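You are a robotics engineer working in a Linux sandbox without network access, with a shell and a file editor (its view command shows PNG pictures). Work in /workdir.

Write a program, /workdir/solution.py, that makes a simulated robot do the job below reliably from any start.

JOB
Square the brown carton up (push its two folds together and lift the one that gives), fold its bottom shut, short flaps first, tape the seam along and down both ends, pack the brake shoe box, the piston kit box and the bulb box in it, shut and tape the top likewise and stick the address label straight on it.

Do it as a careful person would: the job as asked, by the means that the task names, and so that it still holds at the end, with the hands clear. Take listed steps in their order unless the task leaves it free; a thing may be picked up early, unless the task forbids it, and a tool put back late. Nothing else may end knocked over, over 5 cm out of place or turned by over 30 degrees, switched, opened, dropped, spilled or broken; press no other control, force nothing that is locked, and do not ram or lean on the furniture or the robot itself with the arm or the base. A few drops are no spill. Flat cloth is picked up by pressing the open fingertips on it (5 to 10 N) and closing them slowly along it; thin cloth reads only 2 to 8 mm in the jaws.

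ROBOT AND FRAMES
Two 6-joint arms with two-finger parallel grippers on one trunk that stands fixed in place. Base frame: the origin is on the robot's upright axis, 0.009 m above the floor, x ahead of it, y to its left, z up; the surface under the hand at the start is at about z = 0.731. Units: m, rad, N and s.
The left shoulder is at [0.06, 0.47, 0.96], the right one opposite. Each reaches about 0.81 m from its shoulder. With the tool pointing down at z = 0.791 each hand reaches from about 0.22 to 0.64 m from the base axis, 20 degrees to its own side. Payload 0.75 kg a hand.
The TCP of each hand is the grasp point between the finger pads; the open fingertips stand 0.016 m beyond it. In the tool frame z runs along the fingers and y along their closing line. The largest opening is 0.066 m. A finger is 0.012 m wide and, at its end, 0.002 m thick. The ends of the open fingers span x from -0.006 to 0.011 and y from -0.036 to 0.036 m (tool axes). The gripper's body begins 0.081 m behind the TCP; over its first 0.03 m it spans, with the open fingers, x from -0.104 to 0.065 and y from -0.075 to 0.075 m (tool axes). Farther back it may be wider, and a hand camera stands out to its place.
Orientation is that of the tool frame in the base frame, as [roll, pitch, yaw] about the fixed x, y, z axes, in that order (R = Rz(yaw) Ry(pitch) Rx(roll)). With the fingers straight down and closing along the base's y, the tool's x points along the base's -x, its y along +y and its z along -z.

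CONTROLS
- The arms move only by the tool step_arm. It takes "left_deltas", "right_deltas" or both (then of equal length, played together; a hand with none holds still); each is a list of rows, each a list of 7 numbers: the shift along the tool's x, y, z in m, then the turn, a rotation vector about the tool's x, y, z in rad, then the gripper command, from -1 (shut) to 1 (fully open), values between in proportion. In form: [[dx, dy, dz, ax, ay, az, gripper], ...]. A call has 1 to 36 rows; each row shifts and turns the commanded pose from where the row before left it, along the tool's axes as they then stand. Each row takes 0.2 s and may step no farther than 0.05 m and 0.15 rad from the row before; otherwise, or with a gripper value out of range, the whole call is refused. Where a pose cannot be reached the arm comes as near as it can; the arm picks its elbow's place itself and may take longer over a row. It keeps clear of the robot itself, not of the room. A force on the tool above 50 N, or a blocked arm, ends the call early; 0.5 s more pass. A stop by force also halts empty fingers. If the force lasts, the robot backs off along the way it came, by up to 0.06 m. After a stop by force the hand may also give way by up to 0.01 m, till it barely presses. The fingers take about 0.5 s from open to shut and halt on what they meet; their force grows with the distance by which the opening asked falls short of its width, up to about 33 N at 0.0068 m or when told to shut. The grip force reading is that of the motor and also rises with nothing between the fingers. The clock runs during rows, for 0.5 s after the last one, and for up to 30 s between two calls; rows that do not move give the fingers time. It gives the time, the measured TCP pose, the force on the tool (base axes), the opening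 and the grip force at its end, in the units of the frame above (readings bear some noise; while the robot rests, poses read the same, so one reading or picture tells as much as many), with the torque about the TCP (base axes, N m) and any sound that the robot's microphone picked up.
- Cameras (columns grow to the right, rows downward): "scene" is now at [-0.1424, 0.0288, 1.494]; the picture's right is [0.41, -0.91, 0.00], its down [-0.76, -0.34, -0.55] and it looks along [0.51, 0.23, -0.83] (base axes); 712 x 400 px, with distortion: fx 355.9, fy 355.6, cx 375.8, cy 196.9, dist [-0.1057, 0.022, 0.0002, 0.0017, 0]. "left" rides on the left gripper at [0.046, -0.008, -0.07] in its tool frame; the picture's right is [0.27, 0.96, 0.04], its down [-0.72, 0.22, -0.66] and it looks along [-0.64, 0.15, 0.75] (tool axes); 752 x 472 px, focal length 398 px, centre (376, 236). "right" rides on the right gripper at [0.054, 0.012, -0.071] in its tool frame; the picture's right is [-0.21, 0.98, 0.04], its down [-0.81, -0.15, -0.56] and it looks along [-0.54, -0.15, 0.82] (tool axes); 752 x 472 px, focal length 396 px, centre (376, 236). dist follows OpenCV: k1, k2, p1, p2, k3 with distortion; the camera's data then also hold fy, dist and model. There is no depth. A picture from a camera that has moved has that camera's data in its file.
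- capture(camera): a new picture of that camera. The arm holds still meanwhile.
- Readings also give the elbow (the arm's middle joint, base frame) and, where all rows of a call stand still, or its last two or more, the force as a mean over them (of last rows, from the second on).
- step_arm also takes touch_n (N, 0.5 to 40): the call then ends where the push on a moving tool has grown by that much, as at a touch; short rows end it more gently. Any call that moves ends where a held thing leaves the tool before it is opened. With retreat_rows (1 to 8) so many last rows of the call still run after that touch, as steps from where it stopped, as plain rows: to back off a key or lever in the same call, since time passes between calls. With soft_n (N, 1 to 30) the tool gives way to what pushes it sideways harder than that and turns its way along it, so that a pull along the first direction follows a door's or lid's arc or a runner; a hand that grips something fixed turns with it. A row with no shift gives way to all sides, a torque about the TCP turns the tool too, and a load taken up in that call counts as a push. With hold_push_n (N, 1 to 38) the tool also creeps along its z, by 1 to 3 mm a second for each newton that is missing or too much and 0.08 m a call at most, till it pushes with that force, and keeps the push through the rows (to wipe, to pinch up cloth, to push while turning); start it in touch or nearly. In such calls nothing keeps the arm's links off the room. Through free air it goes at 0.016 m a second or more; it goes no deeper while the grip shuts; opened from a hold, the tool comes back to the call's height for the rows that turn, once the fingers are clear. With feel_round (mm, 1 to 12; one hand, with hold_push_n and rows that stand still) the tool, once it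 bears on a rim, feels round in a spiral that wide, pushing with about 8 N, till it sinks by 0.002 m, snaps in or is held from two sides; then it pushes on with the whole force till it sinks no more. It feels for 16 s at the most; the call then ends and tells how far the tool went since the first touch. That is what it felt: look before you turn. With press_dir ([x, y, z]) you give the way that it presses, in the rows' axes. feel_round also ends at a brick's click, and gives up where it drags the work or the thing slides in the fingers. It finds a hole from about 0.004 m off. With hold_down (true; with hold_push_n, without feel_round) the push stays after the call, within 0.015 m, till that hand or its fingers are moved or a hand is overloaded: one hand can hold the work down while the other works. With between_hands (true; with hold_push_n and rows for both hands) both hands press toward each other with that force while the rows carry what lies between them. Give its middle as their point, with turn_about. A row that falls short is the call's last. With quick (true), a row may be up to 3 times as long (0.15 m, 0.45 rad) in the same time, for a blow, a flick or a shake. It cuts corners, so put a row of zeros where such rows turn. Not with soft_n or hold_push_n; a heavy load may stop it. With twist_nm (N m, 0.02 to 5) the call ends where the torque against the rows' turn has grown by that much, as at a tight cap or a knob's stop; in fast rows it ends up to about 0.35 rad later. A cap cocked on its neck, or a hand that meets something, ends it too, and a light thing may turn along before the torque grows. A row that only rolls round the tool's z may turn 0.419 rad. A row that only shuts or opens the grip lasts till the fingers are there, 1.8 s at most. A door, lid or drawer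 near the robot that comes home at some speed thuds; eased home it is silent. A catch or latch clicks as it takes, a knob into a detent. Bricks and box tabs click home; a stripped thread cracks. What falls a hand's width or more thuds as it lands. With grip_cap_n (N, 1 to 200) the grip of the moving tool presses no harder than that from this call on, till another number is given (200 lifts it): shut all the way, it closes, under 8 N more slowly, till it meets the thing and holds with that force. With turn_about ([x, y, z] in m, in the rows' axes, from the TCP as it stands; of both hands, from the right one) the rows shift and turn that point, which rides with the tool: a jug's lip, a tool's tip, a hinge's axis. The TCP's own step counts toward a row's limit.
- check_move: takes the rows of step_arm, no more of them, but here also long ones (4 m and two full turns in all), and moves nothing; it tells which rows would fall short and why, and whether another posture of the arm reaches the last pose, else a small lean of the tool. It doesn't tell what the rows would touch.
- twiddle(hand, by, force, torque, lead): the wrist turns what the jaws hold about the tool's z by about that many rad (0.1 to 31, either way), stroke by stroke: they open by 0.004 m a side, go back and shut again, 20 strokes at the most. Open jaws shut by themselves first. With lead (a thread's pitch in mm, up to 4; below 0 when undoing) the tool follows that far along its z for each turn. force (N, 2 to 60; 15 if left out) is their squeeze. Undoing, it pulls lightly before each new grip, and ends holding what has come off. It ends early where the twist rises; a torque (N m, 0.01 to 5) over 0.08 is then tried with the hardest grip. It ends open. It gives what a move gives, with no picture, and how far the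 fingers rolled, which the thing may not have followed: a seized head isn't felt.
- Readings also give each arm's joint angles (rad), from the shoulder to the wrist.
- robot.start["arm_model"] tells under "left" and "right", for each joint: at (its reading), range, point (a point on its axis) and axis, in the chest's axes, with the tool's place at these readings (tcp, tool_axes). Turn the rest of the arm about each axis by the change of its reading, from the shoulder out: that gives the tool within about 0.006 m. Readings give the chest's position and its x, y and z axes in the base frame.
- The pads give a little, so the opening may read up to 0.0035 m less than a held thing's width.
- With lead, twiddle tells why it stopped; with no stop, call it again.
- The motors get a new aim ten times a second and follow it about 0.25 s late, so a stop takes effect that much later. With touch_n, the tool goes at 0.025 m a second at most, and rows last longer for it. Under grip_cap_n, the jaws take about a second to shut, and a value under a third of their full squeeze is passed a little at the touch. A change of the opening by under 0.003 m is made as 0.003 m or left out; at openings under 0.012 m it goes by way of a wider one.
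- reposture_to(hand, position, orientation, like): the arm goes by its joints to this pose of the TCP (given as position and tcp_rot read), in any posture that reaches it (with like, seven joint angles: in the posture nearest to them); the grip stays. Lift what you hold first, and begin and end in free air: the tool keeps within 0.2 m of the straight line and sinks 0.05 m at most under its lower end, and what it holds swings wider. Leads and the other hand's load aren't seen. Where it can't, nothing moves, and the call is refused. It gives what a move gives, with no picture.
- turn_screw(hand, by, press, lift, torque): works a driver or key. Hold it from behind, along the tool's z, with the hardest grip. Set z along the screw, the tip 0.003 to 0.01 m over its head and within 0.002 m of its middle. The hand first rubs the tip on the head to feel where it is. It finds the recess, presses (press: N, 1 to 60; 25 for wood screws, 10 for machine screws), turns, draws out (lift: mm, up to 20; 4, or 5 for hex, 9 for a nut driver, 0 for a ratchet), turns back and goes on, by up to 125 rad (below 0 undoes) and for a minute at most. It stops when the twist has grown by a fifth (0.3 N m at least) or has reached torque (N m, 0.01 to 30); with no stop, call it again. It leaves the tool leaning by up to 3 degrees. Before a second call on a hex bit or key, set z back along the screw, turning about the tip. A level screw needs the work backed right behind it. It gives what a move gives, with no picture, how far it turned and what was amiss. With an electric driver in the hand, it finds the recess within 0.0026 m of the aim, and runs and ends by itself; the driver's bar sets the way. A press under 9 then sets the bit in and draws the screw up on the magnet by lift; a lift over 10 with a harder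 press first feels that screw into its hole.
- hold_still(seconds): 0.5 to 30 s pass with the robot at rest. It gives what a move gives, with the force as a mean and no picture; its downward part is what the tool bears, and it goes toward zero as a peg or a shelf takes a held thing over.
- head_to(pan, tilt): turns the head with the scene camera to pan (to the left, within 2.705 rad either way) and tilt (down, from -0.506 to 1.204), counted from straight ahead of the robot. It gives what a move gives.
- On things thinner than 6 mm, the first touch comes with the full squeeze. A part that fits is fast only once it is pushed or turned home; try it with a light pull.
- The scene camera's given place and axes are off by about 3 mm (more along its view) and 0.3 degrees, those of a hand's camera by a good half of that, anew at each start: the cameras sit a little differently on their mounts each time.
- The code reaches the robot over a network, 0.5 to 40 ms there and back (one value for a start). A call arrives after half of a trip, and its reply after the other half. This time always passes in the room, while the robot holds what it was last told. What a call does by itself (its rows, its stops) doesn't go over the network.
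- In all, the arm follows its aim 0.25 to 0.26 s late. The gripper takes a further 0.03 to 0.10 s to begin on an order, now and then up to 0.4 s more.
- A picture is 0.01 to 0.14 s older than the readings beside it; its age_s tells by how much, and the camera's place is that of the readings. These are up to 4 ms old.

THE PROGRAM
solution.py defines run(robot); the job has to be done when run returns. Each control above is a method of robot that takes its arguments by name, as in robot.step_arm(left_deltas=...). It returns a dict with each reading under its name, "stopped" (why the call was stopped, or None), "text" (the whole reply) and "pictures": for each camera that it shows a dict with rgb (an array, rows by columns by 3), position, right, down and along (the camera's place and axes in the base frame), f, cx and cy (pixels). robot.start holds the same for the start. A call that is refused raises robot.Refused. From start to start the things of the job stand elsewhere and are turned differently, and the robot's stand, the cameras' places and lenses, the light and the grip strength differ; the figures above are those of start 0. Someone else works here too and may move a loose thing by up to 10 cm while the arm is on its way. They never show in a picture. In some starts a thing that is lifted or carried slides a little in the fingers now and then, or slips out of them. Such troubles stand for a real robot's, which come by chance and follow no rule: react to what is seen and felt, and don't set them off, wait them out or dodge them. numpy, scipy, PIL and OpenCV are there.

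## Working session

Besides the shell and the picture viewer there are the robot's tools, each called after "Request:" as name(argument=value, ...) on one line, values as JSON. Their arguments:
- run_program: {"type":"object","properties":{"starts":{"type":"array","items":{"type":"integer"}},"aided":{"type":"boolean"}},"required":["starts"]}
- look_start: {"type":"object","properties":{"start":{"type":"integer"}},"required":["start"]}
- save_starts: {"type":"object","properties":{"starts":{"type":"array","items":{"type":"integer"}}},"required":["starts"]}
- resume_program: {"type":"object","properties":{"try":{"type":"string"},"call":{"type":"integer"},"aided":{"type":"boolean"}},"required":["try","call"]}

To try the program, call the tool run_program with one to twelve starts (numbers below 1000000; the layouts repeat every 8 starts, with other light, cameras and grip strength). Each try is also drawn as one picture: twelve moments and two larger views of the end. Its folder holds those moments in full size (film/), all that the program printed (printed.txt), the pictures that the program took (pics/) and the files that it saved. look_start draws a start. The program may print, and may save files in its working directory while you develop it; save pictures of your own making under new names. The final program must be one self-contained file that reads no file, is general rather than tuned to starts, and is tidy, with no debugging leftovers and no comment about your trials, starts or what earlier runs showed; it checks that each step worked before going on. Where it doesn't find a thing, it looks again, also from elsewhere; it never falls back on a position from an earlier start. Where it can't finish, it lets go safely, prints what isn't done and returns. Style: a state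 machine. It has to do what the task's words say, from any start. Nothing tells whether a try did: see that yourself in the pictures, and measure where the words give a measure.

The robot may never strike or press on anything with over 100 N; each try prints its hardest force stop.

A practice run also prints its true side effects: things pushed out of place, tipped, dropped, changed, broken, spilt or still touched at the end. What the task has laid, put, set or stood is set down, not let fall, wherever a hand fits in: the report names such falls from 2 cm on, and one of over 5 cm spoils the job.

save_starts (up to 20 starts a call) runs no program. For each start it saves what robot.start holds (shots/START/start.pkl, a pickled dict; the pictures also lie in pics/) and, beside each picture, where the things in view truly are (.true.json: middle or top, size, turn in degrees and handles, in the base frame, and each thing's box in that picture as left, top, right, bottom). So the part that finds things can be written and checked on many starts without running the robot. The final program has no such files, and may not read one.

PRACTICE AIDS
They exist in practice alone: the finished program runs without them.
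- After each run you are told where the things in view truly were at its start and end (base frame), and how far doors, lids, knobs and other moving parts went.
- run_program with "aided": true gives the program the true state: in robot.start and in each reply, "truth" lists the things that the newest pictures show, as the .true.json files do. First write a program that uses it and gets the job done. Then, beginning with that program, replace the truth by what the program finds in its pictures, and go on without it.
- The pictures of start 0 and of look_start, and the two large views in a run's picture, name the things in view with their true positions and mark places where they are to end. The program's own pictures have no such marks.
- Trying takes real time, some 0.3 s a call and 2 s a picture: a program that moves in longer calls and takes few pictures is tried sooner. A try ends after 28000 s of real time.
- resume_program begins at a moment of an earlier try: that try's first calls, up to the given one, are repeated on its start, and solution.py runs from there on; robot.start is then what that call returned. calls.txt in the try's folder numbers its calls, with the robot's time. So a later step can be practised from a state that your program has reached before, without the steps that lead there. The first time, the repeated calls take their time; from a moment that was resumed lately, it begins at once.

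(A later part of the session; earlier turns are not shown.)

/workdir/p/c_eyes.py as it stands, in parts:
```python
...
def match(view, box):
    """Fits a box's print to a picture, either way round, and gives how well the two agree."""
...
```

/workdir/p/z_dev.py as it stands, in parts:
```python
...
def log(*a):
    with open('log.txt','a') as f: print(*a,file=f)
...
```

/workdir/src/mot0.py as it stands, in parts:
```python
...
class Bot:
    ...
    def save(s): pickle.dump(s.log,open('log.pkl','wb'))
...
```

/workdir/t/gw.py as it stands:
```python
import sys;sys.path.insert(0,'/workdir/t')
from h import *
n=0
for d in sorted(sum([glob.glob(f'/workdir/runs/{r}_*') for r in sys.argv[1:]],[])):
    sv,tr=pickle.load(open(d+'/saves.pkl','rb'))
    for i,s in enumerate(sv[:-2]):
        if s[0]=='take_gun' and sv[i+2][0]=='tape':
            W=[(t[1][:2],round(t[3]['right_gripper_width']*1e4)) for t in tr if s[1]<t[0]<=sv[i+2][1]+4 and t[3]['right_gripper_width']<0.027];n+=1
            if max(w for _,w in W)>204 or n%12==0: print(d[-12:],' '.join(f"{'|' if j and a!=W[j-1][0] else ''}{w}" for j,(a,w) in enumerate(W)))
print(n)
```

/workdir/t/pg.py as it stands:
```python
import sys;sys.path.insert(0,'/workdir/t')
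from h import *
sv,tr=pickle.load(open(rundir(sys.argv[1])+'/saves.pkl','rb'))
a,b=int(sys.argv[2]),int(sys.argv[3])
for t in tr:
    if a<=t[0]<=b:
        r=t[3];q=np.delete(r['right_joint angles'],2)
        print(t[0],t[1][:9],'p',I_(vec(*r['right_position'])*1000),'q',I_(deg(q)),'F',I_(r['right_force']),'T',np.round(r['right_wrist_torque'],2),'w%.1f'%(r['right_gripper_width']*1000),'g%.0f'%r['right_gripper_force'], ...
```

View /workdir/t/a.png

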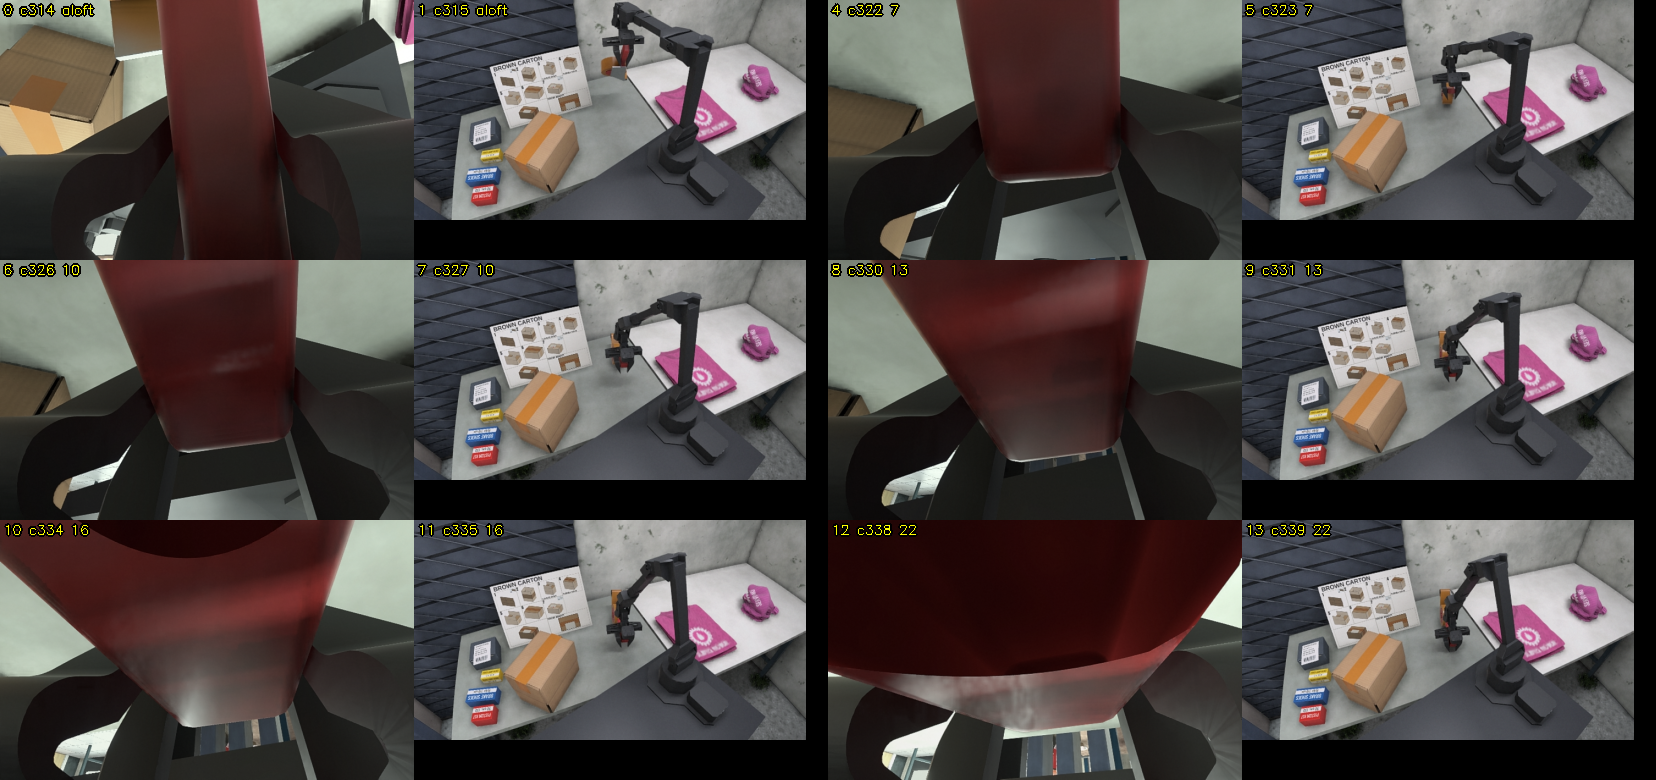

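```bash
cd /workdir; for r in runs/154_start*; do echo $r $(grep -c TROUBLE $r/log.txt) $(grep '^==' $r/log.txt | tail -1); done; grep -nE "^  roll|TROUBLE" runs/154_start75/log.txt | cut -c1-700; python3 t/gw.py 154 | cut -c1-200
```

```text
runs/154_start126 6 == 58 done call 671 t=1353
runs/154_start52 0 == 43 done call 594 t=1192
runs/154_start68 0 == 43 done call 591 t=1206
runs/154_start69 0 == 43 done call 598 t=1247
runs/154_start70 0 == 43 done call 591 t=1206
runs/154_start71 2 == 49 done call 642 t=1296
runs/154_start72 1 == 44 done call 607 t=1210
runs/154_start73 1 == 44 done call 606 t=1260
runs/154_start74 0 == 43 done call 593 t=1207
runs/154_start75 3 == 54 done call 724 t=1476
14:  [27] TROUBLE the carton has come up flat l(431,170,751) lag(-4,-12,6) F(6,7,-2) w53 r(454,-212,807) lag(-10,22,7) F(0,-18,-5) w53 |
85:  [50] TROUBLE the roller has caught on the carton r(481,-197,1116) lag(-5,7,-1) F(3,-5,-1) w17 |
86:  roll 146,-41>1,7,-3 126,-43>9,7,-2r 126,-40>8,7,-3 126,-26>8,8,-6r 126,-12>8,7,-6 126,-3>8,8,-6r 130,32>7,9,0 103,32>4,9,0 101,12>19,4,-9r 88,20>19,9,-1r 86,12>27,2,-19r
123:  roll 146,-41>-2,-1,-3 126,-43>1,-2,-2r 126,-40>1,1,-3 126,-26>0,3,-3r 126,-10>0,4,-4 126,-1>0,5,-4r 130,32>0,6,-1 103,32>1,6,0 101,12>2,10,2r 88,20>1,11,4 86,12>3,10,2 70,12>6,11,3r 50,12>4,7,2r 0,12>5,12,2rr -60,12>7,12,2rr -95,12>8,11,3r -111,12>6,11,2r -108,14>-1,9,3 -144,12>0,15,-2 -144,-7>3,18,0 -126,-9>5,19,0r -126,-10>6,19,0 -126,-23>5,17,0r -126,-36>5,15,2r -126,-49>6,14,3 -126,-49>7,17,3s
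199:  [98] TROUBLE stopped in row 5 (left hand): the held thing left the tool; the commanded pose is now the measured one l(473,243,877) lag(0,0,0) F(-2,2,-1) w0 |
278:  roll 146,-41>1,-2,-3 126,-43>2,-2,-1rsr 126,-40>2,-1,-4 126,-26>3,3,-7sr 126,-12>4,5,-7r 126,-3>6,6,-7 130,32>4,8,0 103,32>2,7,0 101,12>5,10,7r 88,20>3,7,10 86,12>6,8,6 70,12>12,10,7r 50,12>7,11,7r 0,12>8,9,6rr -60,12>9,10,6rr -95,12>11,12,6r -114,12>9,11,5r -108,14>4,10,6 -144,12>-1,13,-2 -144,-7>1,17,0 -126,-9>1,18,0r -126,-10>3,16,-1 -126,-18>3,16,4 -126,-31>4,15,3r -126,-44>5,13,4sr -126,-44>4,12,4s
/154_start71 195 195 192 |192 192 192 192 186 186 186 186 186 186 186 186 186 |182 182
21
```

```bash
cd /workdir && python3 - <<'E'
from PIL import Image
im=Image.open('runs/150_start126/film.png');print(im.size)
im.crop((0,600,1280,1000)).save('t/a.png')
E
grep -n "def " p/c_eyes.py | cut -c1-150; sed -n '/def follow/,/def confirm/p' p/c_eyes.py; sed -n '/^class Thing/,/^class Carton/p' p/b_things.py
```

```text
(1280, 1000)
12:    def __init__(self, name, picture, arms, mount_error):
24:    def place(self, arms, mount_error):
30:    def project(self, points):
38:    def on_level(self, pixel, z):
43:    def cover(self, solids):
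50:    def ignore(self, solids, margin=5):
53:    def tint(self, thing):
61:    def paleness(self, points, colour='b'):
67:    def outline(self, solids):
90:    def edges(self, thing, reach):
115:    def misfit(self, corners):
119:def sample(image, pixels, **options):
123:def solve(misfit, x, scale):
134:def search(view, thing, turns_deg, radius):
160:def refine(view, thing, *more_views):
167:    def misfit(values):
178:def match(view, box):
188:    def placed(values):
191:    def unlikeness(values):
205:def locate(view, thing):
211:def find_carton(view):
218:def table_edge(view, middle):
220:    def colours(points):
229:    def contrast(frame):
237:def roller_aside(view, middle, axis):
249:def tape_runs(view, start, end, across):
258:def shows_inside(view, carton, box):
265:def label_hangs(view, lid):
274:    def __init__(self, robot, arms):
278:    def view(self, camera='scene'):
282:    def face(self, point=None, attempt=0):
286:    def follow(self, *guesses, camera='scene', masks=()):
305:    def confirm(self, thing, camera='scene', within=0.01):
312:    def find_rest(self, carton):
324:    def calibrate(self, views, carton):
330:        def assume(values):
338:        def misfits(values):
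    def follow(self, *guesses, camera='scene', masks=()):
        """The guess that fits best, as it stands now; what is not where it was is sought, also with the head turned."""
        thing = guesses[0]
        for attempt in range(3 if camera == 'scene' else 1):
            if attempt:
                self.face(thing.p, attempt)
            view = self.view(camera)
            view.ignore(masks, 3)
            fits = [(*refine(view, guess), guess) for guess in guesses]
            if max(fit[1] for fit in fits) < 0.85:
                fits += [(*locate(view, guess), guess) for guess in guesses]
            found, share, _ = max(fits, key=lambda fit: fit[1] - 2 * min(0.06, norm(fit[0].p - fit[2].p)) * (len(guesses) > 1))
            seen(thing, found, share)  #D
            if attempt:
                self.face()
            if share > thing.likeness:
                return found
        raise Trouble(f'the {thing.name} is not to be seen as it should stand')

    def confirm(self, thing, camera='scene', within=0.01):
class Thing:
    p: np.ndarray
    R: np.ndarray
    shape: np.ndarray = 0.0
    name: str = ''
    at = Pose.at
    surround, print_size, likeness, turn_deg = 13, 0, 0.55, 45
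    spread = (0.02, 0.02, 0, 0.2)

    def varied(self, change):
        """The thing shifted by change[:3], turned by change[3] and reshaped by the rest."""
        shape = self.shape + change[4:] if len(change) > 4 else self.shape
        return replace(self, p=self.p + change[:3], R=turn(Z, change[3]) @ self.R, shape=shape)

    def near(self, other, within, within_deg):
        return norm(self.p - other.p) < within and self.R[:, 0] @ other.R[:, 0] > cos(rad(within_deg))

    def blocks(self):
        """The room that the hands keep out of."""
        return self.solids()


@dataclass
class Carton(Thing):
```

View /workdir/t/a.png

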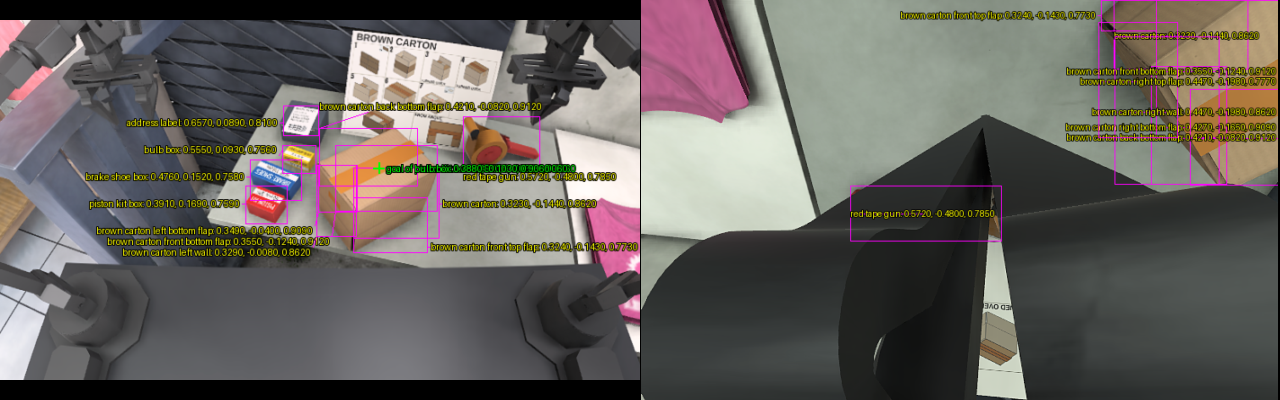

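```bash
cd /workdir && cat > t/rs.py <<'E'
import sys,glob,re
for run in sys.argv[1:]:
  for d in sorted(glob.glob(f'/workdir/runs/{run}_*')):
    try: L=open(d+'/log.txt').read().split('\n')
    except: continue
    up=0
    for l in L:
        if 'set_upright' in l: up=1
        if l.startswith('  roll 14'):
            it=[re.match(r'(-?\d+),(-?\d+)>(-?\d+),(-?\d+),(-?\d+)(.*)',w) for w in l.split()[1:]];it=[[int(x) for x in m.groups()[:5]]+[m.group(6)] for m in it if m]
            f=lambda i:f'{it[i][2]:3d},{it[i][4]:3d}' if i<len(it) else '   -   '
            print(d.split('/')[-1].replace('_start',' ').ljust(9),'BT'[up],'wall',f(1),f(5),'top',f(8),f(10),f(11),f(13),f(15),'w2',f(19),f(21),f(22),len(it))
E
python3 t/rs.py 144 149 154
```

```text
144 101   B wall   3, -2   2, -5 top   4,  2   4,  3   6,  3   5,  0   8,  1 w2   4, -4   4, -3   4, -1 25
144 101   T wall  -4, -1   4, -7 top   5,  7   3,  5   7,  6   7,  5   8,  4 w2   0,  0   6,  1   8,  1 25
144 104   B wall   0, -2  -1, -4 top   2,  0   1,  0   4, -1   4, -2   4, -5 w2   5, -5   8, -1   9, -1 25
144 104   B wall  -1, -3  -2, -5 top   1,  0   0,  0   4, -2   3, -3   6, -4 w2   6, -4   7, -1   9, -3 25
144 104   B wall  -3, -5  -4, -6 top  -1, -1  -1, -2   3, -2   4, -5   5, -6 w2   8, -3   9,  1  12, -3 25
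144 104   B wall   1, -3  -2, -5 top   1,  1   1,  1   5, -1   5, -2   7, -4 w2   7, -3   8, -1   8,  0 25
144 104   T wall  -5,  0  -4,-10 top   0, -4   0, -4   3, -5   4, -7   6, -8 w2   8, -4  15, -2  21, -1 25
144 106   B wall  -2, -3  -3, -3 top   0, -1   1, -2   6, -2   5, -2   5, -2 w2   2, -4   5,  1   5, -1 25
144 106   T wall  -3,  0  -2, -9 top   0, -1   1, -1   4, -2   4, -2   5, -3 w2   5, -3   9, -1  13,  1 25
144 110   B wall  -2, -2  -3, -4 top   0, -1   1, -2   3, -2   3, -2   5, -2 w2   4, -3  10, -2   9,  0 25
144 110   T wall  -2, -1  -5, -4 top   0, -3   0, -3   2, -3   3, -3   2, -4 w2   4, -1  11,  1  13,  1 25
144 112   B wall  -6, -5  -6, -4 top  -1, -4  -1, -5   2, -5   2, -6   5, -6 w2   6, -7  10, -1  10, -2 25
144 112   T wall  -5, -2  -7, -6 top  -2, -5  -2, -5   2, -5   4, -6   3, -6 w2   6, -6  10, -1  11, -2 25
144 113   B wall  -7, -6  -7, -5 top  -2, -7  -1, -7   3, -8   2, -8   4, -7 w2   7, -8   9, -1  10, -4 25
144 113   T wall  -1, -2  -1, -7 top   2, -1   3, -1   7, -2   6,  0   7, -1 w2   5, -4   5, -4   6,  0 25
144 114   B wall  -4, -3  -5, -3 top  -2, -4   0, -5   2, -4   3, -4   4, -4 w2   5, -3   9, -1  10, -3 25
144 114   T wall  -5,  0  -6, -6 top  -2, -4  -1, -4   2, -4   3, -5   3, -3 w2   4, -3   9,  1  11,  1 25
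144 115   B wall  -3, -2  -9,  6 top  -4, -1  -3, -1  -2, -1  -1, -1   0, -1 w2   4, -2   5,  3   4,  0 25
144 115   T wall  -5,  2  -7, -5 top  -2, -6  -2, -6   1, -5   3, -6   3, -6 w2   8, -3   6, -2   7,  0 25
144 116   B wall  -1, -3  -2, -6 top   0,  1   0,  0   5, -1   3, -2   3, -2 w2   3, -4  10,  0  12, -3 25
144 116   T wall  -6, -1  -3, -8 top  -1, -1   0, -2   4, -3   2, -5   3, -5 w2   5, -6  12, -2  19, -1 25
144 119   B wall  -1, -2  -1, -3 top   0, -1   1, -2   6, -2   4, -2   5, -2 w2   5, -3   5,  6   6, -2 25
144 119   T wall  -4, -1  -4, -6 top  -1, -4  -2, -5   3, -5   4, -5   7, -4 w2   8, -6   7, -1   9,  0 25
144 51    B wall  -1, -3  -1, -4 top   0,  0   0,  0   5,  0   5, -1   5, -1 w2   4, -2   6,  2   6,  1 25
144 51    T wall  -4, -2  -1,-12 top   1, -2   3, -2   6, -3   6, -1   7, -2 w2   5, -3  17,-14  19, -1 25
144 52    B wall  -3, -4  -5, -5 top  -1, -4   0, -5   3, -4   2, -5   4, -5 w2   5, -3  11,  1  11, -4 25
144 52    B wall  -1, -1  -2, -4 top   0, -2   1, -2   4, -2   3, -4   4, -4 w2   5, -2   9,  2  10, -5 25
144 52    B wall  -3, -3  -4, -5 top  -1, -3   1, -3   3, -4   5, -4   4, -5 w2   5, -3   9,  0  10, -2 25
144 52    T wall  -6, -1  -5,-10 top  -1, -4   1, -5   2, -5   5, -5   4, -5 w2   6, -2  12,  0  19, -1 25
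149 101   B wall   0, -2   0, -4 top   3,  2   3,  3   4,  2   5,  0   6,  1 w2   3, -1   4,  3   5, -1 26
149 101   T wall  -1,  1   3, -8 top   3,  4   4,  4   8,  3   7,  3   8,  3 w2   1, -2   8, -4  10,  0 26
149 112   B wall  -5, -4  -5, -4 top  -2, -4   1, -4   2, -4   2, -5   3, -6 w2   5, -5   7,-16   8, -3 26
149 112   T wall  -4,  1  -6, -5 top   0, -4  -3, -3   2, -4   4, -5   5, -6 w2   7, -3  25, 16  27, 29 31
149 112   T wall  -5,  1  -6, -6 top  -2, -4  -1, -4   5, -5   4, -5   4, -6 w2   6, -5   6,  4   8,  0 26
149 51    B wall  -3, -1  -3, -4 top   1, -2  -1, -2   3, -4   4, -2   3, -2 w2   5, -2   7,  2   8,  0 26
149 51    T wall  -4,  0   1, -8 top   2,  1   0,  0   7,  0   5,  0   6,  1 w2   5, -2  10, -4  15,  0 26
149 52    B wall   1, -2   0, -4 top   2,  1   3,  1   5,  0   5, -1   6, -1 w2   2, -3   6,  4   7, -1 26
149 52    T wall  -5, -1  -2, -9 top   1, -3   2, -3   4, -3   4, -3   6, -4 w2   5, -5  11, -1  15, -1 26
149 64    B wall  -3, -3  -3, -4 top  -1, -2  -1, -1   3, -2   3, -2   5, -2 w2   4, -3   7,  1   7, -1 26
149 64    T wall  -4, -3  -5, -7 top  -1, -4  -1, -4   3, -4   4, -4   4, -5 w2   7, -5   9, -1  10,  1 26
149 65    B wall  -5, -4  -5, -5 top  -3, -5   0, -5   4, -6   5, -6   5, -6 w2   7, -3   7, -3   7, -2 26
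149 65    T wall  -5, -1  -6, -7 top  -1, -5  -1, -6   5, -6   4, -5   5, -6 w2   7, -5   5, -1   5,  0 26
149 66    B wall  -3, -4  -9, -5 top  -4, -4  -2, -4   0, -5  -1, -4   2, -5 w2   5, -6  12, -2  15, -3 26
149 66    T wall  -5,  0  -4, -7 top  -1, -3  -1, -3   5, -4   3, -4   5, -3 w2   5, -3   9,  0  10,  2 26
149 67    B wall  -6, -3 -12,  3 top  -5, -5  -5, -5   0, -5  -3, -4  -1, -4 w2   5, -2   7,  2   7, -3 26
149 67    T wall  -4, -1  -4, -7 top  -2, -3  -1, -4   5, -4   4, -3   4, -2 w2   4, -3   7,  2  10,  1 26
154 126   B wall  20,  1    -    top    -       -       -       -       -    w2    -       -       -    2
154 126   B wall   0, -3  -1, -4 top   1, -1   1,  0   3,  0   5,  0   5,  1 w2   1,  1   7, -2   7, -1 26
154 52    B wall  -1, -2  -2, -4 top   1, -1   2, -2   4, -3   5, -3   3, -2 w2   2, -2   8,  0   9,  0 26
154 52    T wall  -3,  0   0,-10 top   2,  2   2,  0   4,  1   5,  0   7,  0 w2   3, -5  13, -4  14, -1 26
154 68    B wall  -4, -1  -4, -4 top  -1, -3   0, -2   5, -2   3, -3   3, -3 w2   4, -5   6, -1   7, -1 26
154 68    T wall  -5,  0  -4, -7 top  -2, -2  -1, -2   5, -3   4, -2   3, -3 w2   3, -2   7, -2   7,  3 26
154 69    B wall  -6, -4  -5, -3 top  -3, -3  -2, -3   3, -4   2, -3   2, -3 w2   5, -3   8, -1   9,  0 26
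154 69    T wall  -6, -1  -8, -8 top  -4, -6  -2, -6   2, -6   3, -6   2, -5 w2   6, -5  10, -3  11,  1 26
154 70    B wall   1, -3   0, -4 top   2,  2   2,  1   7,  1   4,  1   5,  1 w2   1, -3   6, -3   7, -1 26
154 70    T wall  -4, -1  -3, -7 top   1, -1   0, -2   5, -2   6, -2   6, -2 w2   3, -1  16, -1  15,  0 26
154 71    B wall   1, -2  -1, -3 top  -1, -2   0, -2   4, -2   3, -3   6, -1 w2   3, -4   8, -4   9, -3 26
154 71    T wall  -1, -1   0, -7 top   1,  1   1,  1   6,  0   5,  0   6,  1 w2   2, -5   7,  0   7, -1 26
154 72    B wall  -5, -5  -5, -3 top  -2, -5   0, -6   3, -5   2, -6   3, -7 w2   7, -4   7, -2   7, -2 26
154 72    T wall  -4, -2  -4, -7 top  -1, -4  -1, -4   4, -4   5, -5   4, -6 w2   8, -3  26, 15  29, 28 30
154 73    B wall  -7, -4  -7, -6 top  -3, -6  -1, -8   4, -8   1, -7   3, -7 w2   7, -5  10, -3   9, -1 26
154 73    T wall  -5, -1  -7, -5 top  -4, -6  -3, -6   3, -7   2, -7   3, -6 w2   7, -3  10, -2   9,  1 26
154 74    B wall  -2, -3  -1, -4 top   1,  0   4, -1   7,  0   5,  0   5,  1 w2   3, -3   5, -1   5,  0 26
154 74    T wall  -3,  0  -5, -5 top  -1, -1  -1, -1   4, -2   3, -2   6, -1 w2   5, -3   9, -1  10,  1 26
154 75    B wall   9, -2   8, -6 top  19, -9  27,-19    -       -       -    w2    -       -       -    11
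154 75    B wall   1, -2   0, -4 top   2,  2   3,  2   6,  3   5,  2   8,  3 w2   3,  0   6,  0   5,  0 26
154 75    T wall   2, -1   6, -7 top   5,  7   6,  6  12,  7   8,  6  11,  6 w2   1,  0   3, -1   3,  4 26
```

```bash
cd /workdir && for s in 71 72 73; do grep -B3 TROUBLE runs/154_start$s/log.txt | cut -c1-210; echo; done; sed -n 5,22p runs/154_start75/log.txt | cut -c1-230; sed -n '/def square/,/def stand/p' p/d_job.py; sed -n '/def confirm/,/def find_rest/p' p/c_eyes.py; sed -n '/^def room(/,$p' p/b_things.py; sed -n '/^def best_posture/,/^def /p' p/a_geom.py; grep -n "^JOINT_LOW" p/a_geom.py
```

```text
   around l(382,103,776) lag(-1,0,0) F(-5,5,4) w66 |
  [63] grip l(382,102,776) lag(-1,1,0) F(-4,5,4) w52 |
  STOP 309 stopped in row 7 (left hand): the held thing left the tool; the commanded pose is now the measured one
  [63] TROUBLE stopped in row 7 (left hand): the held thing left the tool; the commanded pose is now the measured one l(379,112,820) lag(0,0,0) F(-2,2,-1) w0 |
--
room 0.001 (1, 0, 0.036, np.float64(0.015955876625529625), 65)
  [91] look pisto(501,114,733,62) by(4,0,1) 55 0.91 l(539,187,850) lag(0,0,2) F(-13,7,0) w66 | sq89 bro(395,-93,785)-101/90 confirm
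  [92] look pisto(426,163,733,-140) by(-75,50,158) 57 0.94 l(509,133,802) lag(2,-1,4) F(-3,2,3) w66 | sq89 bro(395,-93,785)-101/90 confirm
  [92] TROUBLE the piston kit box has moved |

room 0.001 (1, 0, 0.044, 0.012, 70)
  [62] look brake(369,166,732,-101) by(0,-2,0) 54 0.90 l(381,232,859) lag(0,2,-1) F(2,-1,3) w43 | sq90 bro(393,-49,783)-81/90 confirm
  [63] look brake(371,248,732,-102) by(2,82,-1) 53 0.95 l(370,174,806) lag(1,-1,1) F(-6,4,3) w66 | sq90 bro(393,-49,783)-81/90 confirm
  [63] TROUBLE the brake shoe box has moved |

room 0.001 (1, 0, 0.036, np.float64(0.016), 65)
  [74] look pisto(384,294,749,-80) by(0,1,-1) 55 0.95 l(367,375,870) lag(1,0,-1) F(1,-1,5) w61 | sq90 bro(411,-36,801)-90/90 confirm
  [75] look pisto(373,387,749,-84) by(-11,94,-3) 57 0.94 l(379,315,823) lag(2,0,0) F(-6,2,4) w66 | sq90 bro(411,-36,801)-90/90 confirm
  [75] TROUBLE the piston kit box has moved |

  [22] look pisto(395,318,730,-77) by(-96,48,-77) 62 0.95 | bro(428,43,735)-87/0
  [23] look bulb (472,277,730,-91) by(-19,7,-91) 62 0.97 | bro(428,43,735)-87/0
  [24] look label(579,284,806,8) by(-62,-16,8) 0 1.00 | bro(428,43,735)-87/0
== 1 square call 51 t=73
  [26] look carto(441,-30,737,-86) by(0,0,0) 2,1,0,1,2,1 1.00 | bro(428,43,735)-87/0
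{'left': (0, 0.053), 'right': (0, 0.053)} 0.10999999999999997 18
  [27] look carto(441,-30,737,-86) by(0,0,0) 2,1,0,1,2,1 1.00 l(428,169,826) lag(1,0,1) F(1,0,3) w53 r(453,-229,824) lag(1,1,-1) F(1,1,4) w53 | sq2 bro(428,43,735)-87/0 confirm
  given -0.0028
  given -0.0096
  [27] TROUBLE the carton has come up flat l(431,170,751) lag(-4,-12,6) F(6,7,-2) w53 r(454,-212,807) lag(-10,22,7) F(0,-18,-5) w53 |
== 2 recover call 64 t=98
== 3 check_square call 76 t=124
  [28] look carto(437,-35,737,-86) by(-5,-5,0) 2,1,0,1,2,1 1.00 l(330,349,1121) lag(0,1,-1) F(6,-2,2) w66 r(331,-349,1119) lag(-1,-1,1) F(8,3,4) w53 | bro(423,38,735)-87/0
== 4 square call 77 t=124
  [29] look carto(437,-35,737,-86) by(0,0,0) 2,1,0,0,2,1 1.00 | bro(423,38,735)-87/0
{'left': (0, 0.053), 'right': (0, 0.053)} 0.09999999999999998 18
  [30] look carto(436,-35,737,-86) by(0,0,0) 2,1,0,1,2,2 1.00 l(423,163,825) lag(1,0,2) F(-2,0,2) w53 r(450,-234,824) lag(-2,0,0) F(2,1,4) w53 | sq2 bro(423,38,735)-87/0 confirm
  given -0.0016
    def square(self):
        """Pushes the folds together, lifts the right one and takes it well past upright, since the card springs back."""
        arms, carton, blocks = self.arms, self.look(), self.blocks()
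        u, foot = carton.R[:, 0], carton.wall(NEAR).at(0, -CARD / 2, 0)
        start = 2.7 if carton.shape[0] < rad(10) else deg(carton.shape[0])
        sliding = max(28, start), 78

        def at_fold(hand, along, height, tilt_deg, aside, gap):
            outward = SIDE[hand] * u
            spot = foot + outward * LENGTH / 2 + u * along + np.cross(Z, u) * aside + Z * height
            return fingertips(spot, axes(dipped(-outward, 90 - tilt_deg), outward), gap, x=-0.004)

        spans = {hand: max(FOLD_SPANS, key=lambda span: min(0.003, room(hand, at_fold(hand, along, 0.008, 22, *span), blocks)))
                 for hand, along in zip(HANDS, (-0.005, WIDTH + 0.005))}
        first_tilt = max(range(18, 33, 2),
                         key=lambda tilt_deg: min(0.018, spare_reach('left', at_fold('left', 0, 0, tilt_deg, *spans['left']))))

        def left(angle_deg, slide, off=0.0, up=0.0):
            along = np.interp(angle_deg, sliding, [-0.005, slide])
            height = np.interp(angle_deg, [18, 28, 50, 100], [0.003, 0.01, 0.017, 0.022])
            tilt_deg = np.interp(angle_deg, [18, 40, 65, 102], [first_tilt, max(30, first_tilt), 37, 57])
            return at_fold('left', along - off, height + up, tilt_deg, *spans['left'])

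        def right(angle_deg, slide, off=0.0, up=0.0):
            along, height = WIDTH * level(rad(angle_deg))[:2] + 0.002 * level(rad(angle_deg / 2))[:2]
            along += np.interp(angle_deg, sliding, [-0.008, slide])
            height += np.interp(angle_deg, [10, 40], [self.fold_height, CARD])
            tilt_deg = np.interp(angle_deg, [60, 90, 105, 135], [25, 10, 0, -12]) - np.interp(off, [0, 0.011], [0, 5])
            return at_fold('right', along + off, height + up, tilt_deg, *spans['right'])

        def margin(slide):
            return min(0.005, room('left', left(78, slide), []), room('left', left(102, slide, 0.012), blocks),
                       room('right', right(135, slide), []))

        slide = max([*np.arange(0.06, 0.151, 0.01), 0.04, 0.02, 0], key=margin)
        log(spans, slide, first_tilt)  #D

        def opened(angle_deg, share=1.0, hands=HANDS, behind=0.0):
            angle = rad(angle_deg)
            push = share * np.interp(angle_deg, [12, 24, 50], [20, 10, 7])
            force = -u * (push * cos(angle) + 1.5 * sin(angle)) - Z * push * sin(angle)
            brace = -u * (force @ u) - Z * np.interp(angle_deg, [15, 26], [5 + 6 * share, 0])
            poses = {'left': (left(angle_deg, slide), brace), 'right': (right(angle_deg, slide - behind), force)}
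            return {hand: arms.pressing(hand, *poses[hand]) for hand in hands}

        arms.swing(left=[left(start, 0, 0, 0.08), left(102, slide)], right=right(start, 0, 0.011, 0.07))
        self.eyes.confirm(carton)
        arms.line(0.01, left(start, 0), right(start, 0, 0.011), rest=2)
        arms.line(0.005, **opened(start, 0, ['left']))
        self.other_stances = [carton.varied(vec(*u * slide, 0, angle - carton.shape[0], 0, 0, 0, 0, 0)) for angle in rad([25, 50, 83])]
        up = 0
        for off in (0.008, 0.005, 0.002, -0.001, -0.003):
            up += 0.6 * (right(start, 0).p - arms.pose('right').p)[2]
            arms.line(0.005, right=right(start, 0, off, up))
        arms.sweep(lambda s: opened(start, s), 10)
        for angle_deg in (start + 12, start + 24):
            arms.sweep(lambda s: opened(angle_deg - 12 * (1 - s)), 7)
            given = (arms.pose('left').p - left(angle_deg, slide).p - arms.pose('right').p + right(angle_deg, slide).p) @ u
            log('  given', round(given, 4))  #D
            if not -0.0045 < given < 0.011:
                self.fold_height -= 0.001 * np.sign(given)
                raise Trouble('the fingers have slipped off a fold' if given > 0 else 'the carton has come up flat')
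        arms.sweep(lambda s: opened(np.interp(s, [0, 1], [start + 24, 80])), 25)
        note('80')  #D
        behind = (left(80, slide).p - arms.pose('left').p) @ u
        arms.sweep(lambda s: opened(80 + 22 * s, behind=behind * s), 12)
        note('102', 'scene', behind)  #D
        arms.line(0.004, left(102, slide, 0.012))
        note('off')  #D
        arms.line(0.01, left(102, slide, 0.03, 0.06))
        arms.line(0.025, left(40, slide, 0.17, 0.2))
        note('gone')  #D
        arms.sweep(lambda s: opened(102 + 34 * s, hands=['right'], behind=behind), 16)
        note('136')  #D
        arms.sweep(lambda s: {'right': right(136 - 30 * s, slide - behind, 0, 0.035 * s)}, 14, rest=4)
        arms.line(0.025, right=right(60, slide, 0, 0.12))
        arms.swing(**PARK)
        require(self.look().shape[0] > rad(60), 'the carton has sprung back')
        return 'check_square'

    def check_square(self):
        if self.look().shape[0] < rad(60):
            return 'square'
        self.steps_done, self.other_stances = 1, []
        return 'stand'

    def stand(self):
    def confirm(self, thing, camera='scene', within=0.01):
        """Makes sure, just before a touch, that nobody has moved the thing, and gives it as seen now."""
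        found, share = refine(self.view(camera), thing)
        seen(thing, found, share, 'confirm')  #D
        require(share > 0.8 * thing.likeness and norm(found.p - thing.p) < within, f'the {thing.name} has moved')
        return found

    def find_rest(self, carton):
def room(hand, pose, blocks):
    """The least of a hand pose's margins: to the end of its reach, to its joints' ends and to the blocks."""
    reach = spare_reach(hand, pose) - 0.008
    joints = max(map(joint_room, postures(hand, pose))) / 6 if reach > 0 else reach
    points = solid(pose, 0, 1, hand_points(round(pose.gap or 0, 3)))
    return min(reach, joints, *(distance(points, block) for block in (DECK, *blocks)))


def roomiest(hand, poses, blocks, enough=0.008):
    """The first of the poses that has enough room, or else the one with the most."""
    return max(poses, key=lambda pose: min(room(hand, pose, blocks), enough))


@dataclass
class Thing:
    p: np.ndarray
    R: np.ndarray
    shape: np.ndarray = 0.0
    name: str = ''
    at = Pose.at
    surround, print_size, likeness, turn_deg = 13, 0, 0.55, 45
    spread = (0.02, 0.02, 0, 0.2)

    def varied(self, change):
        """The thing shifted by change[:3], turned by change[3] and reshaped by the rest."""
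        shape = self.shape + change[4:] if len(change) > 4 else self.shape
        return replace(self, p=self.p + change[:3], R=turn(Z, change[3]) @ self.R, shape=shape)

    def near(self, other, within, within_deg):
        return norm(self.p - other.p) < within and self.R[:, 0] @ other.R[:, 0] > cos(rad(within_deg))

    def blocks(self):
        """The room that the hands keep out of."""
        return self.solids()


@dataclass
class Carton(Thing):
    """p is the tube's middle; R has x along the long walls and z toward the end that is worked on.

    shape holds the angle between the walls, those of the four flaps at that end and that of the other end's near flap."""
    name: str = 'carton'
    colour = BROWN
    spread = (0.02, 0.02, 0, 0.2, 0.1, 0.15, 0.15, 0.15, 0.15, 0.04)

    def wall(self, side):
        """The middle of a wall, with x along it and y inward."""
        along = (X, level(self.shape[0]), -X, -level(self.shape[0]))
        R = self.R @ turn(Z, heading(along[side]))
        return Pose(self.p + self.R @ along[side - 1] * (WIDTH, LENGTH)[side % 2] / 2 - R[:, 1] * CARD / 2, R)

    def flap(self, side, angle, end=1):
        """The middle of a flap's crease, with z along the flap as it stands at that angle."""
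        wall = self.wall(side)
        return Pose(wall.at(0, 0, end * (HEIGHT / 2 - CARD * (side % 2))), wall.R @ turn(X, -end * angle))

    def varied(self, change):
        """As the angle between the walls changes, the near wall stays where it is."""
        moved, reshaped = super().varied(change[:4]), super().varied(change)
        return replace(reshaped, p=reshaped.p + moved.wall(NEAR).p - reshaped.wall(NEAR).p)

    def flap_deg(self, side):
        return deg(self.shape[1 + side])

    def folded(self, *flaps_deg):
        return replace(self, shape=vec(self.shape[0], *rad(flaps_deg), self.shape[5]))

    def corners(self):
        """Its corners as they bear on the table: each flap either straight or shut."""
        return np.vstack(replace(self, shape=vec(self.shape[0], *np.pi / 2 * (self.shape[1:] > 1))).solids())

    def sprung_back(self):
        return self.folded(*np.minimum(deg(self.shape[1:5]), (48, 88, 0.55 * self.flap_deg(FAR) if self.flap_deg(FAR) > 60 else 50, 88)))

    def lid(self):
        """The middle of the seam once the flaps are shut."""
        return Pose(self.at(0, 0, (HEIGHT + CARD) / 2), self.R)

    def solids(self):
        panels = []
        for side, length in enumerate((LENGTH, WIDTH) * 2):
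            panels.append(solid(self.wall(side), 0, (length, CARD, HEIGHT - 2 * CARD * (side % 2))))
            for end, angle in ((1, self.shape[1 + side]), (-1, np.pi / 2 if self.shape[5] > 1 else self.shape[5] * (side == NEAR))):
                panels.append(solid(self.flap(side, angle, end), Z * end * FLAP / 2, (length - 0.0063, CARD, FLAP)))
        return panels

    def blocks(self):
        corners = (np.vstack(self.solids()) - self.p) @ self.R
        return [solid(self, (corners.max(0) + corners.min(0)) / 2, np.ptp(corners, axis=0))]


class Box(Thing):
    """p is the middle of its foot; shape is its size over the usual one."""
    surround, likeness, turn_deg = 7, 0.72, 90
    spread = (0.01, 0.01, 0, 0.2, 0.04)

    @property
    def colour(self):
        return BOXES[self.name].colour

    @property
    def size(self):
        return BOXES[self.name].size * self.shape

    @property
    def hold(self):
        """The fingertips' distance from its end and top and the hand's dip with which both fit in the carton and it hangs level."""
        return (0.044, 0.012, 70) if self.size[0] > 0.1 else (0.036, np.clip(self.size[2] - 0.027, 0.012, 0.016), 65)

    def solids(self):
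        return [solid(self, Z * self.size[2] / 2, self.size)]

    def patches(self, eye):
        """How much colour its parts add: its top and its front bear white letters and a white band."""
        parts = [(1, (0, 0, 0.5), (1, 1, 1)), (-1, (0, -0.2, 1), (1, 0.38, 0)), (-0.3, (0, 0.23, 1), (0.88, 0.26, 0))]
        if (eye - self.p) @ self.R[:, 1] < -self.size[1] / 2:
            parts += [(-1, (0, -0.5, 0.3), (1, 0, 0.38)), (-0.3, (0, -0.5, 0.73), (0.88, 0, 0.26))]
        return [(shade, solid(self, 0.98 * self.size * middle, 0.98 * self.size * size)) for shade, middle, size in parts]


@dataclass
class Gun(Thing):
    """Lies on its side, with x from the handle toward the roller."""
    name: str = 'tape gun'
    colour, likeness, turn_deg = ORANGE, 0.65, 180

    def solids(self):
        return [solid(self, (-0.088, -0.017, 0), 1, HANDLE), solid(self, (0.036, 0.0105, 0.001), (0.107, 0.107, 0.048), DRUM)]

    def blocks(self):
        parts = (-0.088, -0.017, 0.13, 0.022), (0.036, 0.01, 0.106, 0.07), (0.036, 0.01, 0.07, 0.106), (0.11, -0.03, 0.085, 0.065)
        return [solid(self, (x, y, 0), (length, width, GUN_THICKNESS)) for x, y, length, width in parts]


def swivel(angle):
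    return nudge(vec(0, 0, 0, 0, angle, 0), GUN_PIVOT)


@dataclass
class Label(Thing):
    """x runs along it, away from the end that hangs over the feeder."""
    name: str = 'label'
    colour, surround, print_size = BRIGHT, 61, 0.008

    def solids(self):
        return [solid(self, 0, (LABEL_LENGTH, LABEL_WIDTH, 0))]

    def blocks(self):
        parts = (0.0265, 0.118, 0.12, FEEDER_HEIGHT), (0, LABEL_LENGTH, LABEL_WIDTH, 0.022)
        return [solid(self, (x, 0, -size[2] / 2), size) for x, *size in parts]


class LaidLabel(Label):
    colour = WHITE


def best_posture(hand, poses):
    """Joint angles at the first pose from which the others are followed farthest from the joints' ends."""
    poses = poses[:1] + [a.toward(b, s / 6) for a, b in zip(poses, poses[1:]) for s in range(1, 7)]

    def merit(q):
        return min(joint_room(joint_path(hand, q, poses)), 0.5) - 0.05 * abs(q[3])
    return max(postures(hand, poses[0]), key=merit)


class Arms:
    """Moves both arms, allowing for friction, sag, the offsets of the joints' readings and how each arm sits on the trunk."""

    def __init__(self, robot):
        self.robot = robot
        self.reply = robot.start
        self.offset, self.lead = ({hand: np.zeros(6) for hand in HANDS} for _ in range(2))
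        self.seat = {hand: nudge(np.zeros(6)) for hand in HANDS}
        self.aim = {hand: self.joints(hand) for hand in HANDS}
        self.sent = {hand: forward(hand, self.reading(hand)) for hand in HANDS}
        self.gap = {hand: WIDE for hand in HANDS}
        self.load = {hand: (np.zeros(3), 0) for hand in HANDS}
        self.sounds = Counter()

    def reading(self, hand):
        return np.delete(self.reply[hand + '_joint angles'], 2)

    def joints(self, hand):
        return self.reading(hand) + self.offset[hand]

    def pose(self, hand):
        return self.seat[hand] @ forward(hand, self.joints(hand))

    def goal(self, hand):
        return self.seat[hand] @ forward(hand, self.aim[hand])

    def as_read(self, hand, pose):
        """Where the robot takes its hand to be at a pose; by that it keeps the hand off its own body."""
        return replace(forward(hand, self.path(hand, [pose])[0] - self.offset[hand]), gap=pose.gap)

    def path(self, hand, poses):
        return joint_path(hand, self.aim[hand], [self.seat[hand].inverse() @ pose for pose in poses])

    def solids(self, hand):
        return [solid(self.seat[hand], 0, 1, part) for part in arm_solids(hand, self.joints(hand), self.width(hand))]

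    def lag(self, hand):
        """How far the hand stays behind its goal, as when it presses on something."""
        return self.goal(hand).p - self.pose(hand).p

    def width(self, hand):
        return self.reply[hand + '_gripper_width']

    def pressing(self, hand, pose, force, point=None):
        """The goal at which the soft arm, stopped at that pose, presses with that force at a point."""
        q = self.path(hand, [pose])[0]
        lever = vec(0.004, 0, 0.016) if point is None else pose.R.T @ (point - pose.p)
        return replace(self.seat[hand] @ forward(hand, q + joint_torques(hand, q, lever, force) / JOINT_STIFFNESS), gap=pose.gap)

    def sag(self, hand, q):
        lever, weight = self.load[hand]
        return JOINT_SAG * joint_torques(hand, q, (0, 0, -0.14), Z) + LOAD_SAG * joint_torques(hand, q, lever, Z * weight)

    def command(self, hand):
        """The joint readings to ask for so that the arm comes to rest on its aim."""
        asked = self.aim[hand] - self.offset[hand] + self.lead[hand] + self.sag(hand, self.aim[hand])
        return np.clip(asked, JOINT_LOW + 0.02, JOINT_HIGH - 0.02)

    def reposture(self, hand, q):
        """Goes to joint angles by the robot's own planner, which also sets the commanded pose outright."""
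        self.aim[hand], self.lead[hand] = q, np.zeros(6)
        asked = self.command(hand)
        pose = self.sent[hand] = forward(hand, asked)
        self.reply = self.robot.reposture_to(hand=hand, position=pose.p.tolist(), like=np.insert(asked, 2, 0).tolist(),
                                             orientation=Rotation.from_matrix(pose.R).as_euler('xyz').tolist())

    def take_up(self, hand):
        """Takes up the command where the arm stands."""
        try:
            self.reposture(hand, self.joints(hand))
        except self.robot.Refused:
            self.sent[hand] = forward(hand, self.reading(hand))

    def follow(self, paths, gaps=None, **options):
        """Plays joint paths of equal length."""
        rows = {hand: [] for hand in paths}
        for i in range(min(map(len, paths.values()))):
            goals, pieces = {}, 1
            for hand, path in paths.items():
                friction = JOINT_FRICTION + FRICTION_PER_SAG * np.abs(self.sag(hand, path[i]))
                pull = self.lead[hand] + (path[i] - self.aim[hand]) * friction / 0.001
                self.lead[hand], self.aim[hand] = np.clip(pull, -friction, friction), path[i]
                if gaps and gaps[hand][i] is not None:
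                    self.gap[hand] = gaps[hand][i]
                a, b = self.sent[hand], forward(hand, self.command(hand))
                pieces = max(pieces, 1 + int(max(norm(b.p - a.p) / 0.045, norm(to_rotvec(a.R.T @ b.R)) / 0.14)))
                goals[hand] = b
            for hand, goal in goals.items():
                for left in range(pieces, 0, -1):
                    a, b = self.sent[hand], self.sent[hand].toward(goal, 1 / left)
                    row = [*a.R.T @ (b.p - a.p), *to_rotvec(a.R.T @ b.R), min(1, 2 * self.gap[hand] / WIDE - 1)]
                    rows[hand].append([float(value) for value in row])
                    self.sent[hand] = b
        count = min(map(len, rows.values()))
        for part in np.array_split(np.arange(count), -(-count // 36)):
            deltas = {hand + '_deltas': [rows[hand][i] for i in part] for hand in rows}
            self.reply = self.robot.step_arm(**deltas, **options)
            self.sounds.update(str(self.reply.get('heard')).split(', '))
            stopped = self.reply['stopped']
            if stopped or 'out of reach' in self.reply['text']:
                for hand in HANDS if stopped else rows:
                    self.take_up(hand)
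                require(not stopped, stopped)
                return

    def swing(self, **targets):
        """Moves through free air by the joints. A target is joint angles, a pose, or a list of the poses to come."""
        ends, count = {}, 1
        for hand, target in targets.items():
            target = [target] if isinstance(target, Pose) else target
            if isinstance(target, list):
                self.gap[hand] = self.gap[hand] if target[0].gap is None else target[0].gap
                target = best_posture(hand, [self.seat[hand].inverse() @ pose for pose in target])
            start = self.aim[hand]
            if start[4] * target[4] < 0:
                straight, bend = start + (target - start) * start[4] / (start[4] - target[4]), np.eye(6)[4] * np.sign(start[4]) * 0.2
                self.swing(**{hand: straight + bend})
                self.reposture(hand, straight - bend)
            change = np.abs(target - self.aim[hand]) / vec(0.07, 0.08, 0.1, 0.13, 0.13, 0.13)
            ends[hand], count = target, max(count, 1 + int(change.max()))
        shares = [*np.arange(1, count + 1) / (count + 0.3), 1, 1]
        self.follow({hand: [self.aim[hand] + (end - self.aim[hand]) * s for s in shares] for hand, end in ends.items()})

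    def sweep(self, poses_at, count, rest=1, **options):
        """Follows poses_at(s), a pose for each moving hand, as s goes from 0 to 1."""
        steps = [poses_at(min(1, i / count)) for i in range(1, count + rest + 1)]
        poses = {hand: [step[hand] for step in steps] for hand in steps[0]}
        self.follow({hand: self.path(hand, poses[hand]) for hand in poses},
                    {hand: [pose.gap for pose in poses[hand]] for hand in poses}, **options)

    def line(self, step=0.015, left=None, right=None, **options):
        ends = {hand: (self.goal(hand), pose) for hand, pose in zip(HANDS, (left, right)) if pose}
        count = 1 + int(max(max(norm(b.p - a.p) / step, norm(to_rotvec(a.R.T @ b.R)) / 0.08) for a, b in ends.values()))
        self.sweep(lambda s: {hand: a.toward(b, s) for hand, (a, b) in ends.items()}, count, **options)

    def jaws(self, hand, gap, force=200):
        self.load[hand] = (np.zeros(3), 0)
        self.follow({hand: [self.aim[hand]] * 4}, {hand: [gap] * 4}, grip_cap_n=force)
        return self.width(hand)

    def feel_down(self, hand, steps):
        """Lowers a hand by small steps till it stays behind, and gives the height of its fingertips."""
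        free_lag = self.lag(hand)[2]
        for _ in range(steps):
            self.line(0.004, rest=2, **{hand: self.goal(hand).moved(-Z * 0.003)})
            if self.lag(hand)[2] < free_lag - 0.002:
                break
        return self.pose(hand).at(0, 0, 0.016)[2]

    def withdraw(self, hand, back, clear):
        """Draws a hand back along its fingers and up to a clear height, nearer to its shoulder if it must."""
        start = self.pose(hand).back(back)
        for share in (0, 0.25, 0.5, 1):
            pose = start.moved(Z * share * max(0, clear - start.p[2]))
            inward = unit(SHOULDER[hand] - pose.at(0, 0, -HAND))
            pose = pose.moved(inward * max(0, 0.025 - spare_reach(hand, pose)))
            if joint_room(self.path(hand, [pose])) > 0:
                self.line(0.012, **{hand: pose})
        while self.goal(hand).p[2] < clear - 0.03 and self.aim[hand][1] > -0.5:
            self.swing(**{hand: self.aim[hand] - vec(0, 0.15, 0, 0, 0, 0)})


124:JOINT_LOW = vec(-3.054, -1.815, 0.035, -3.054, -1.8326, -3.054)
```

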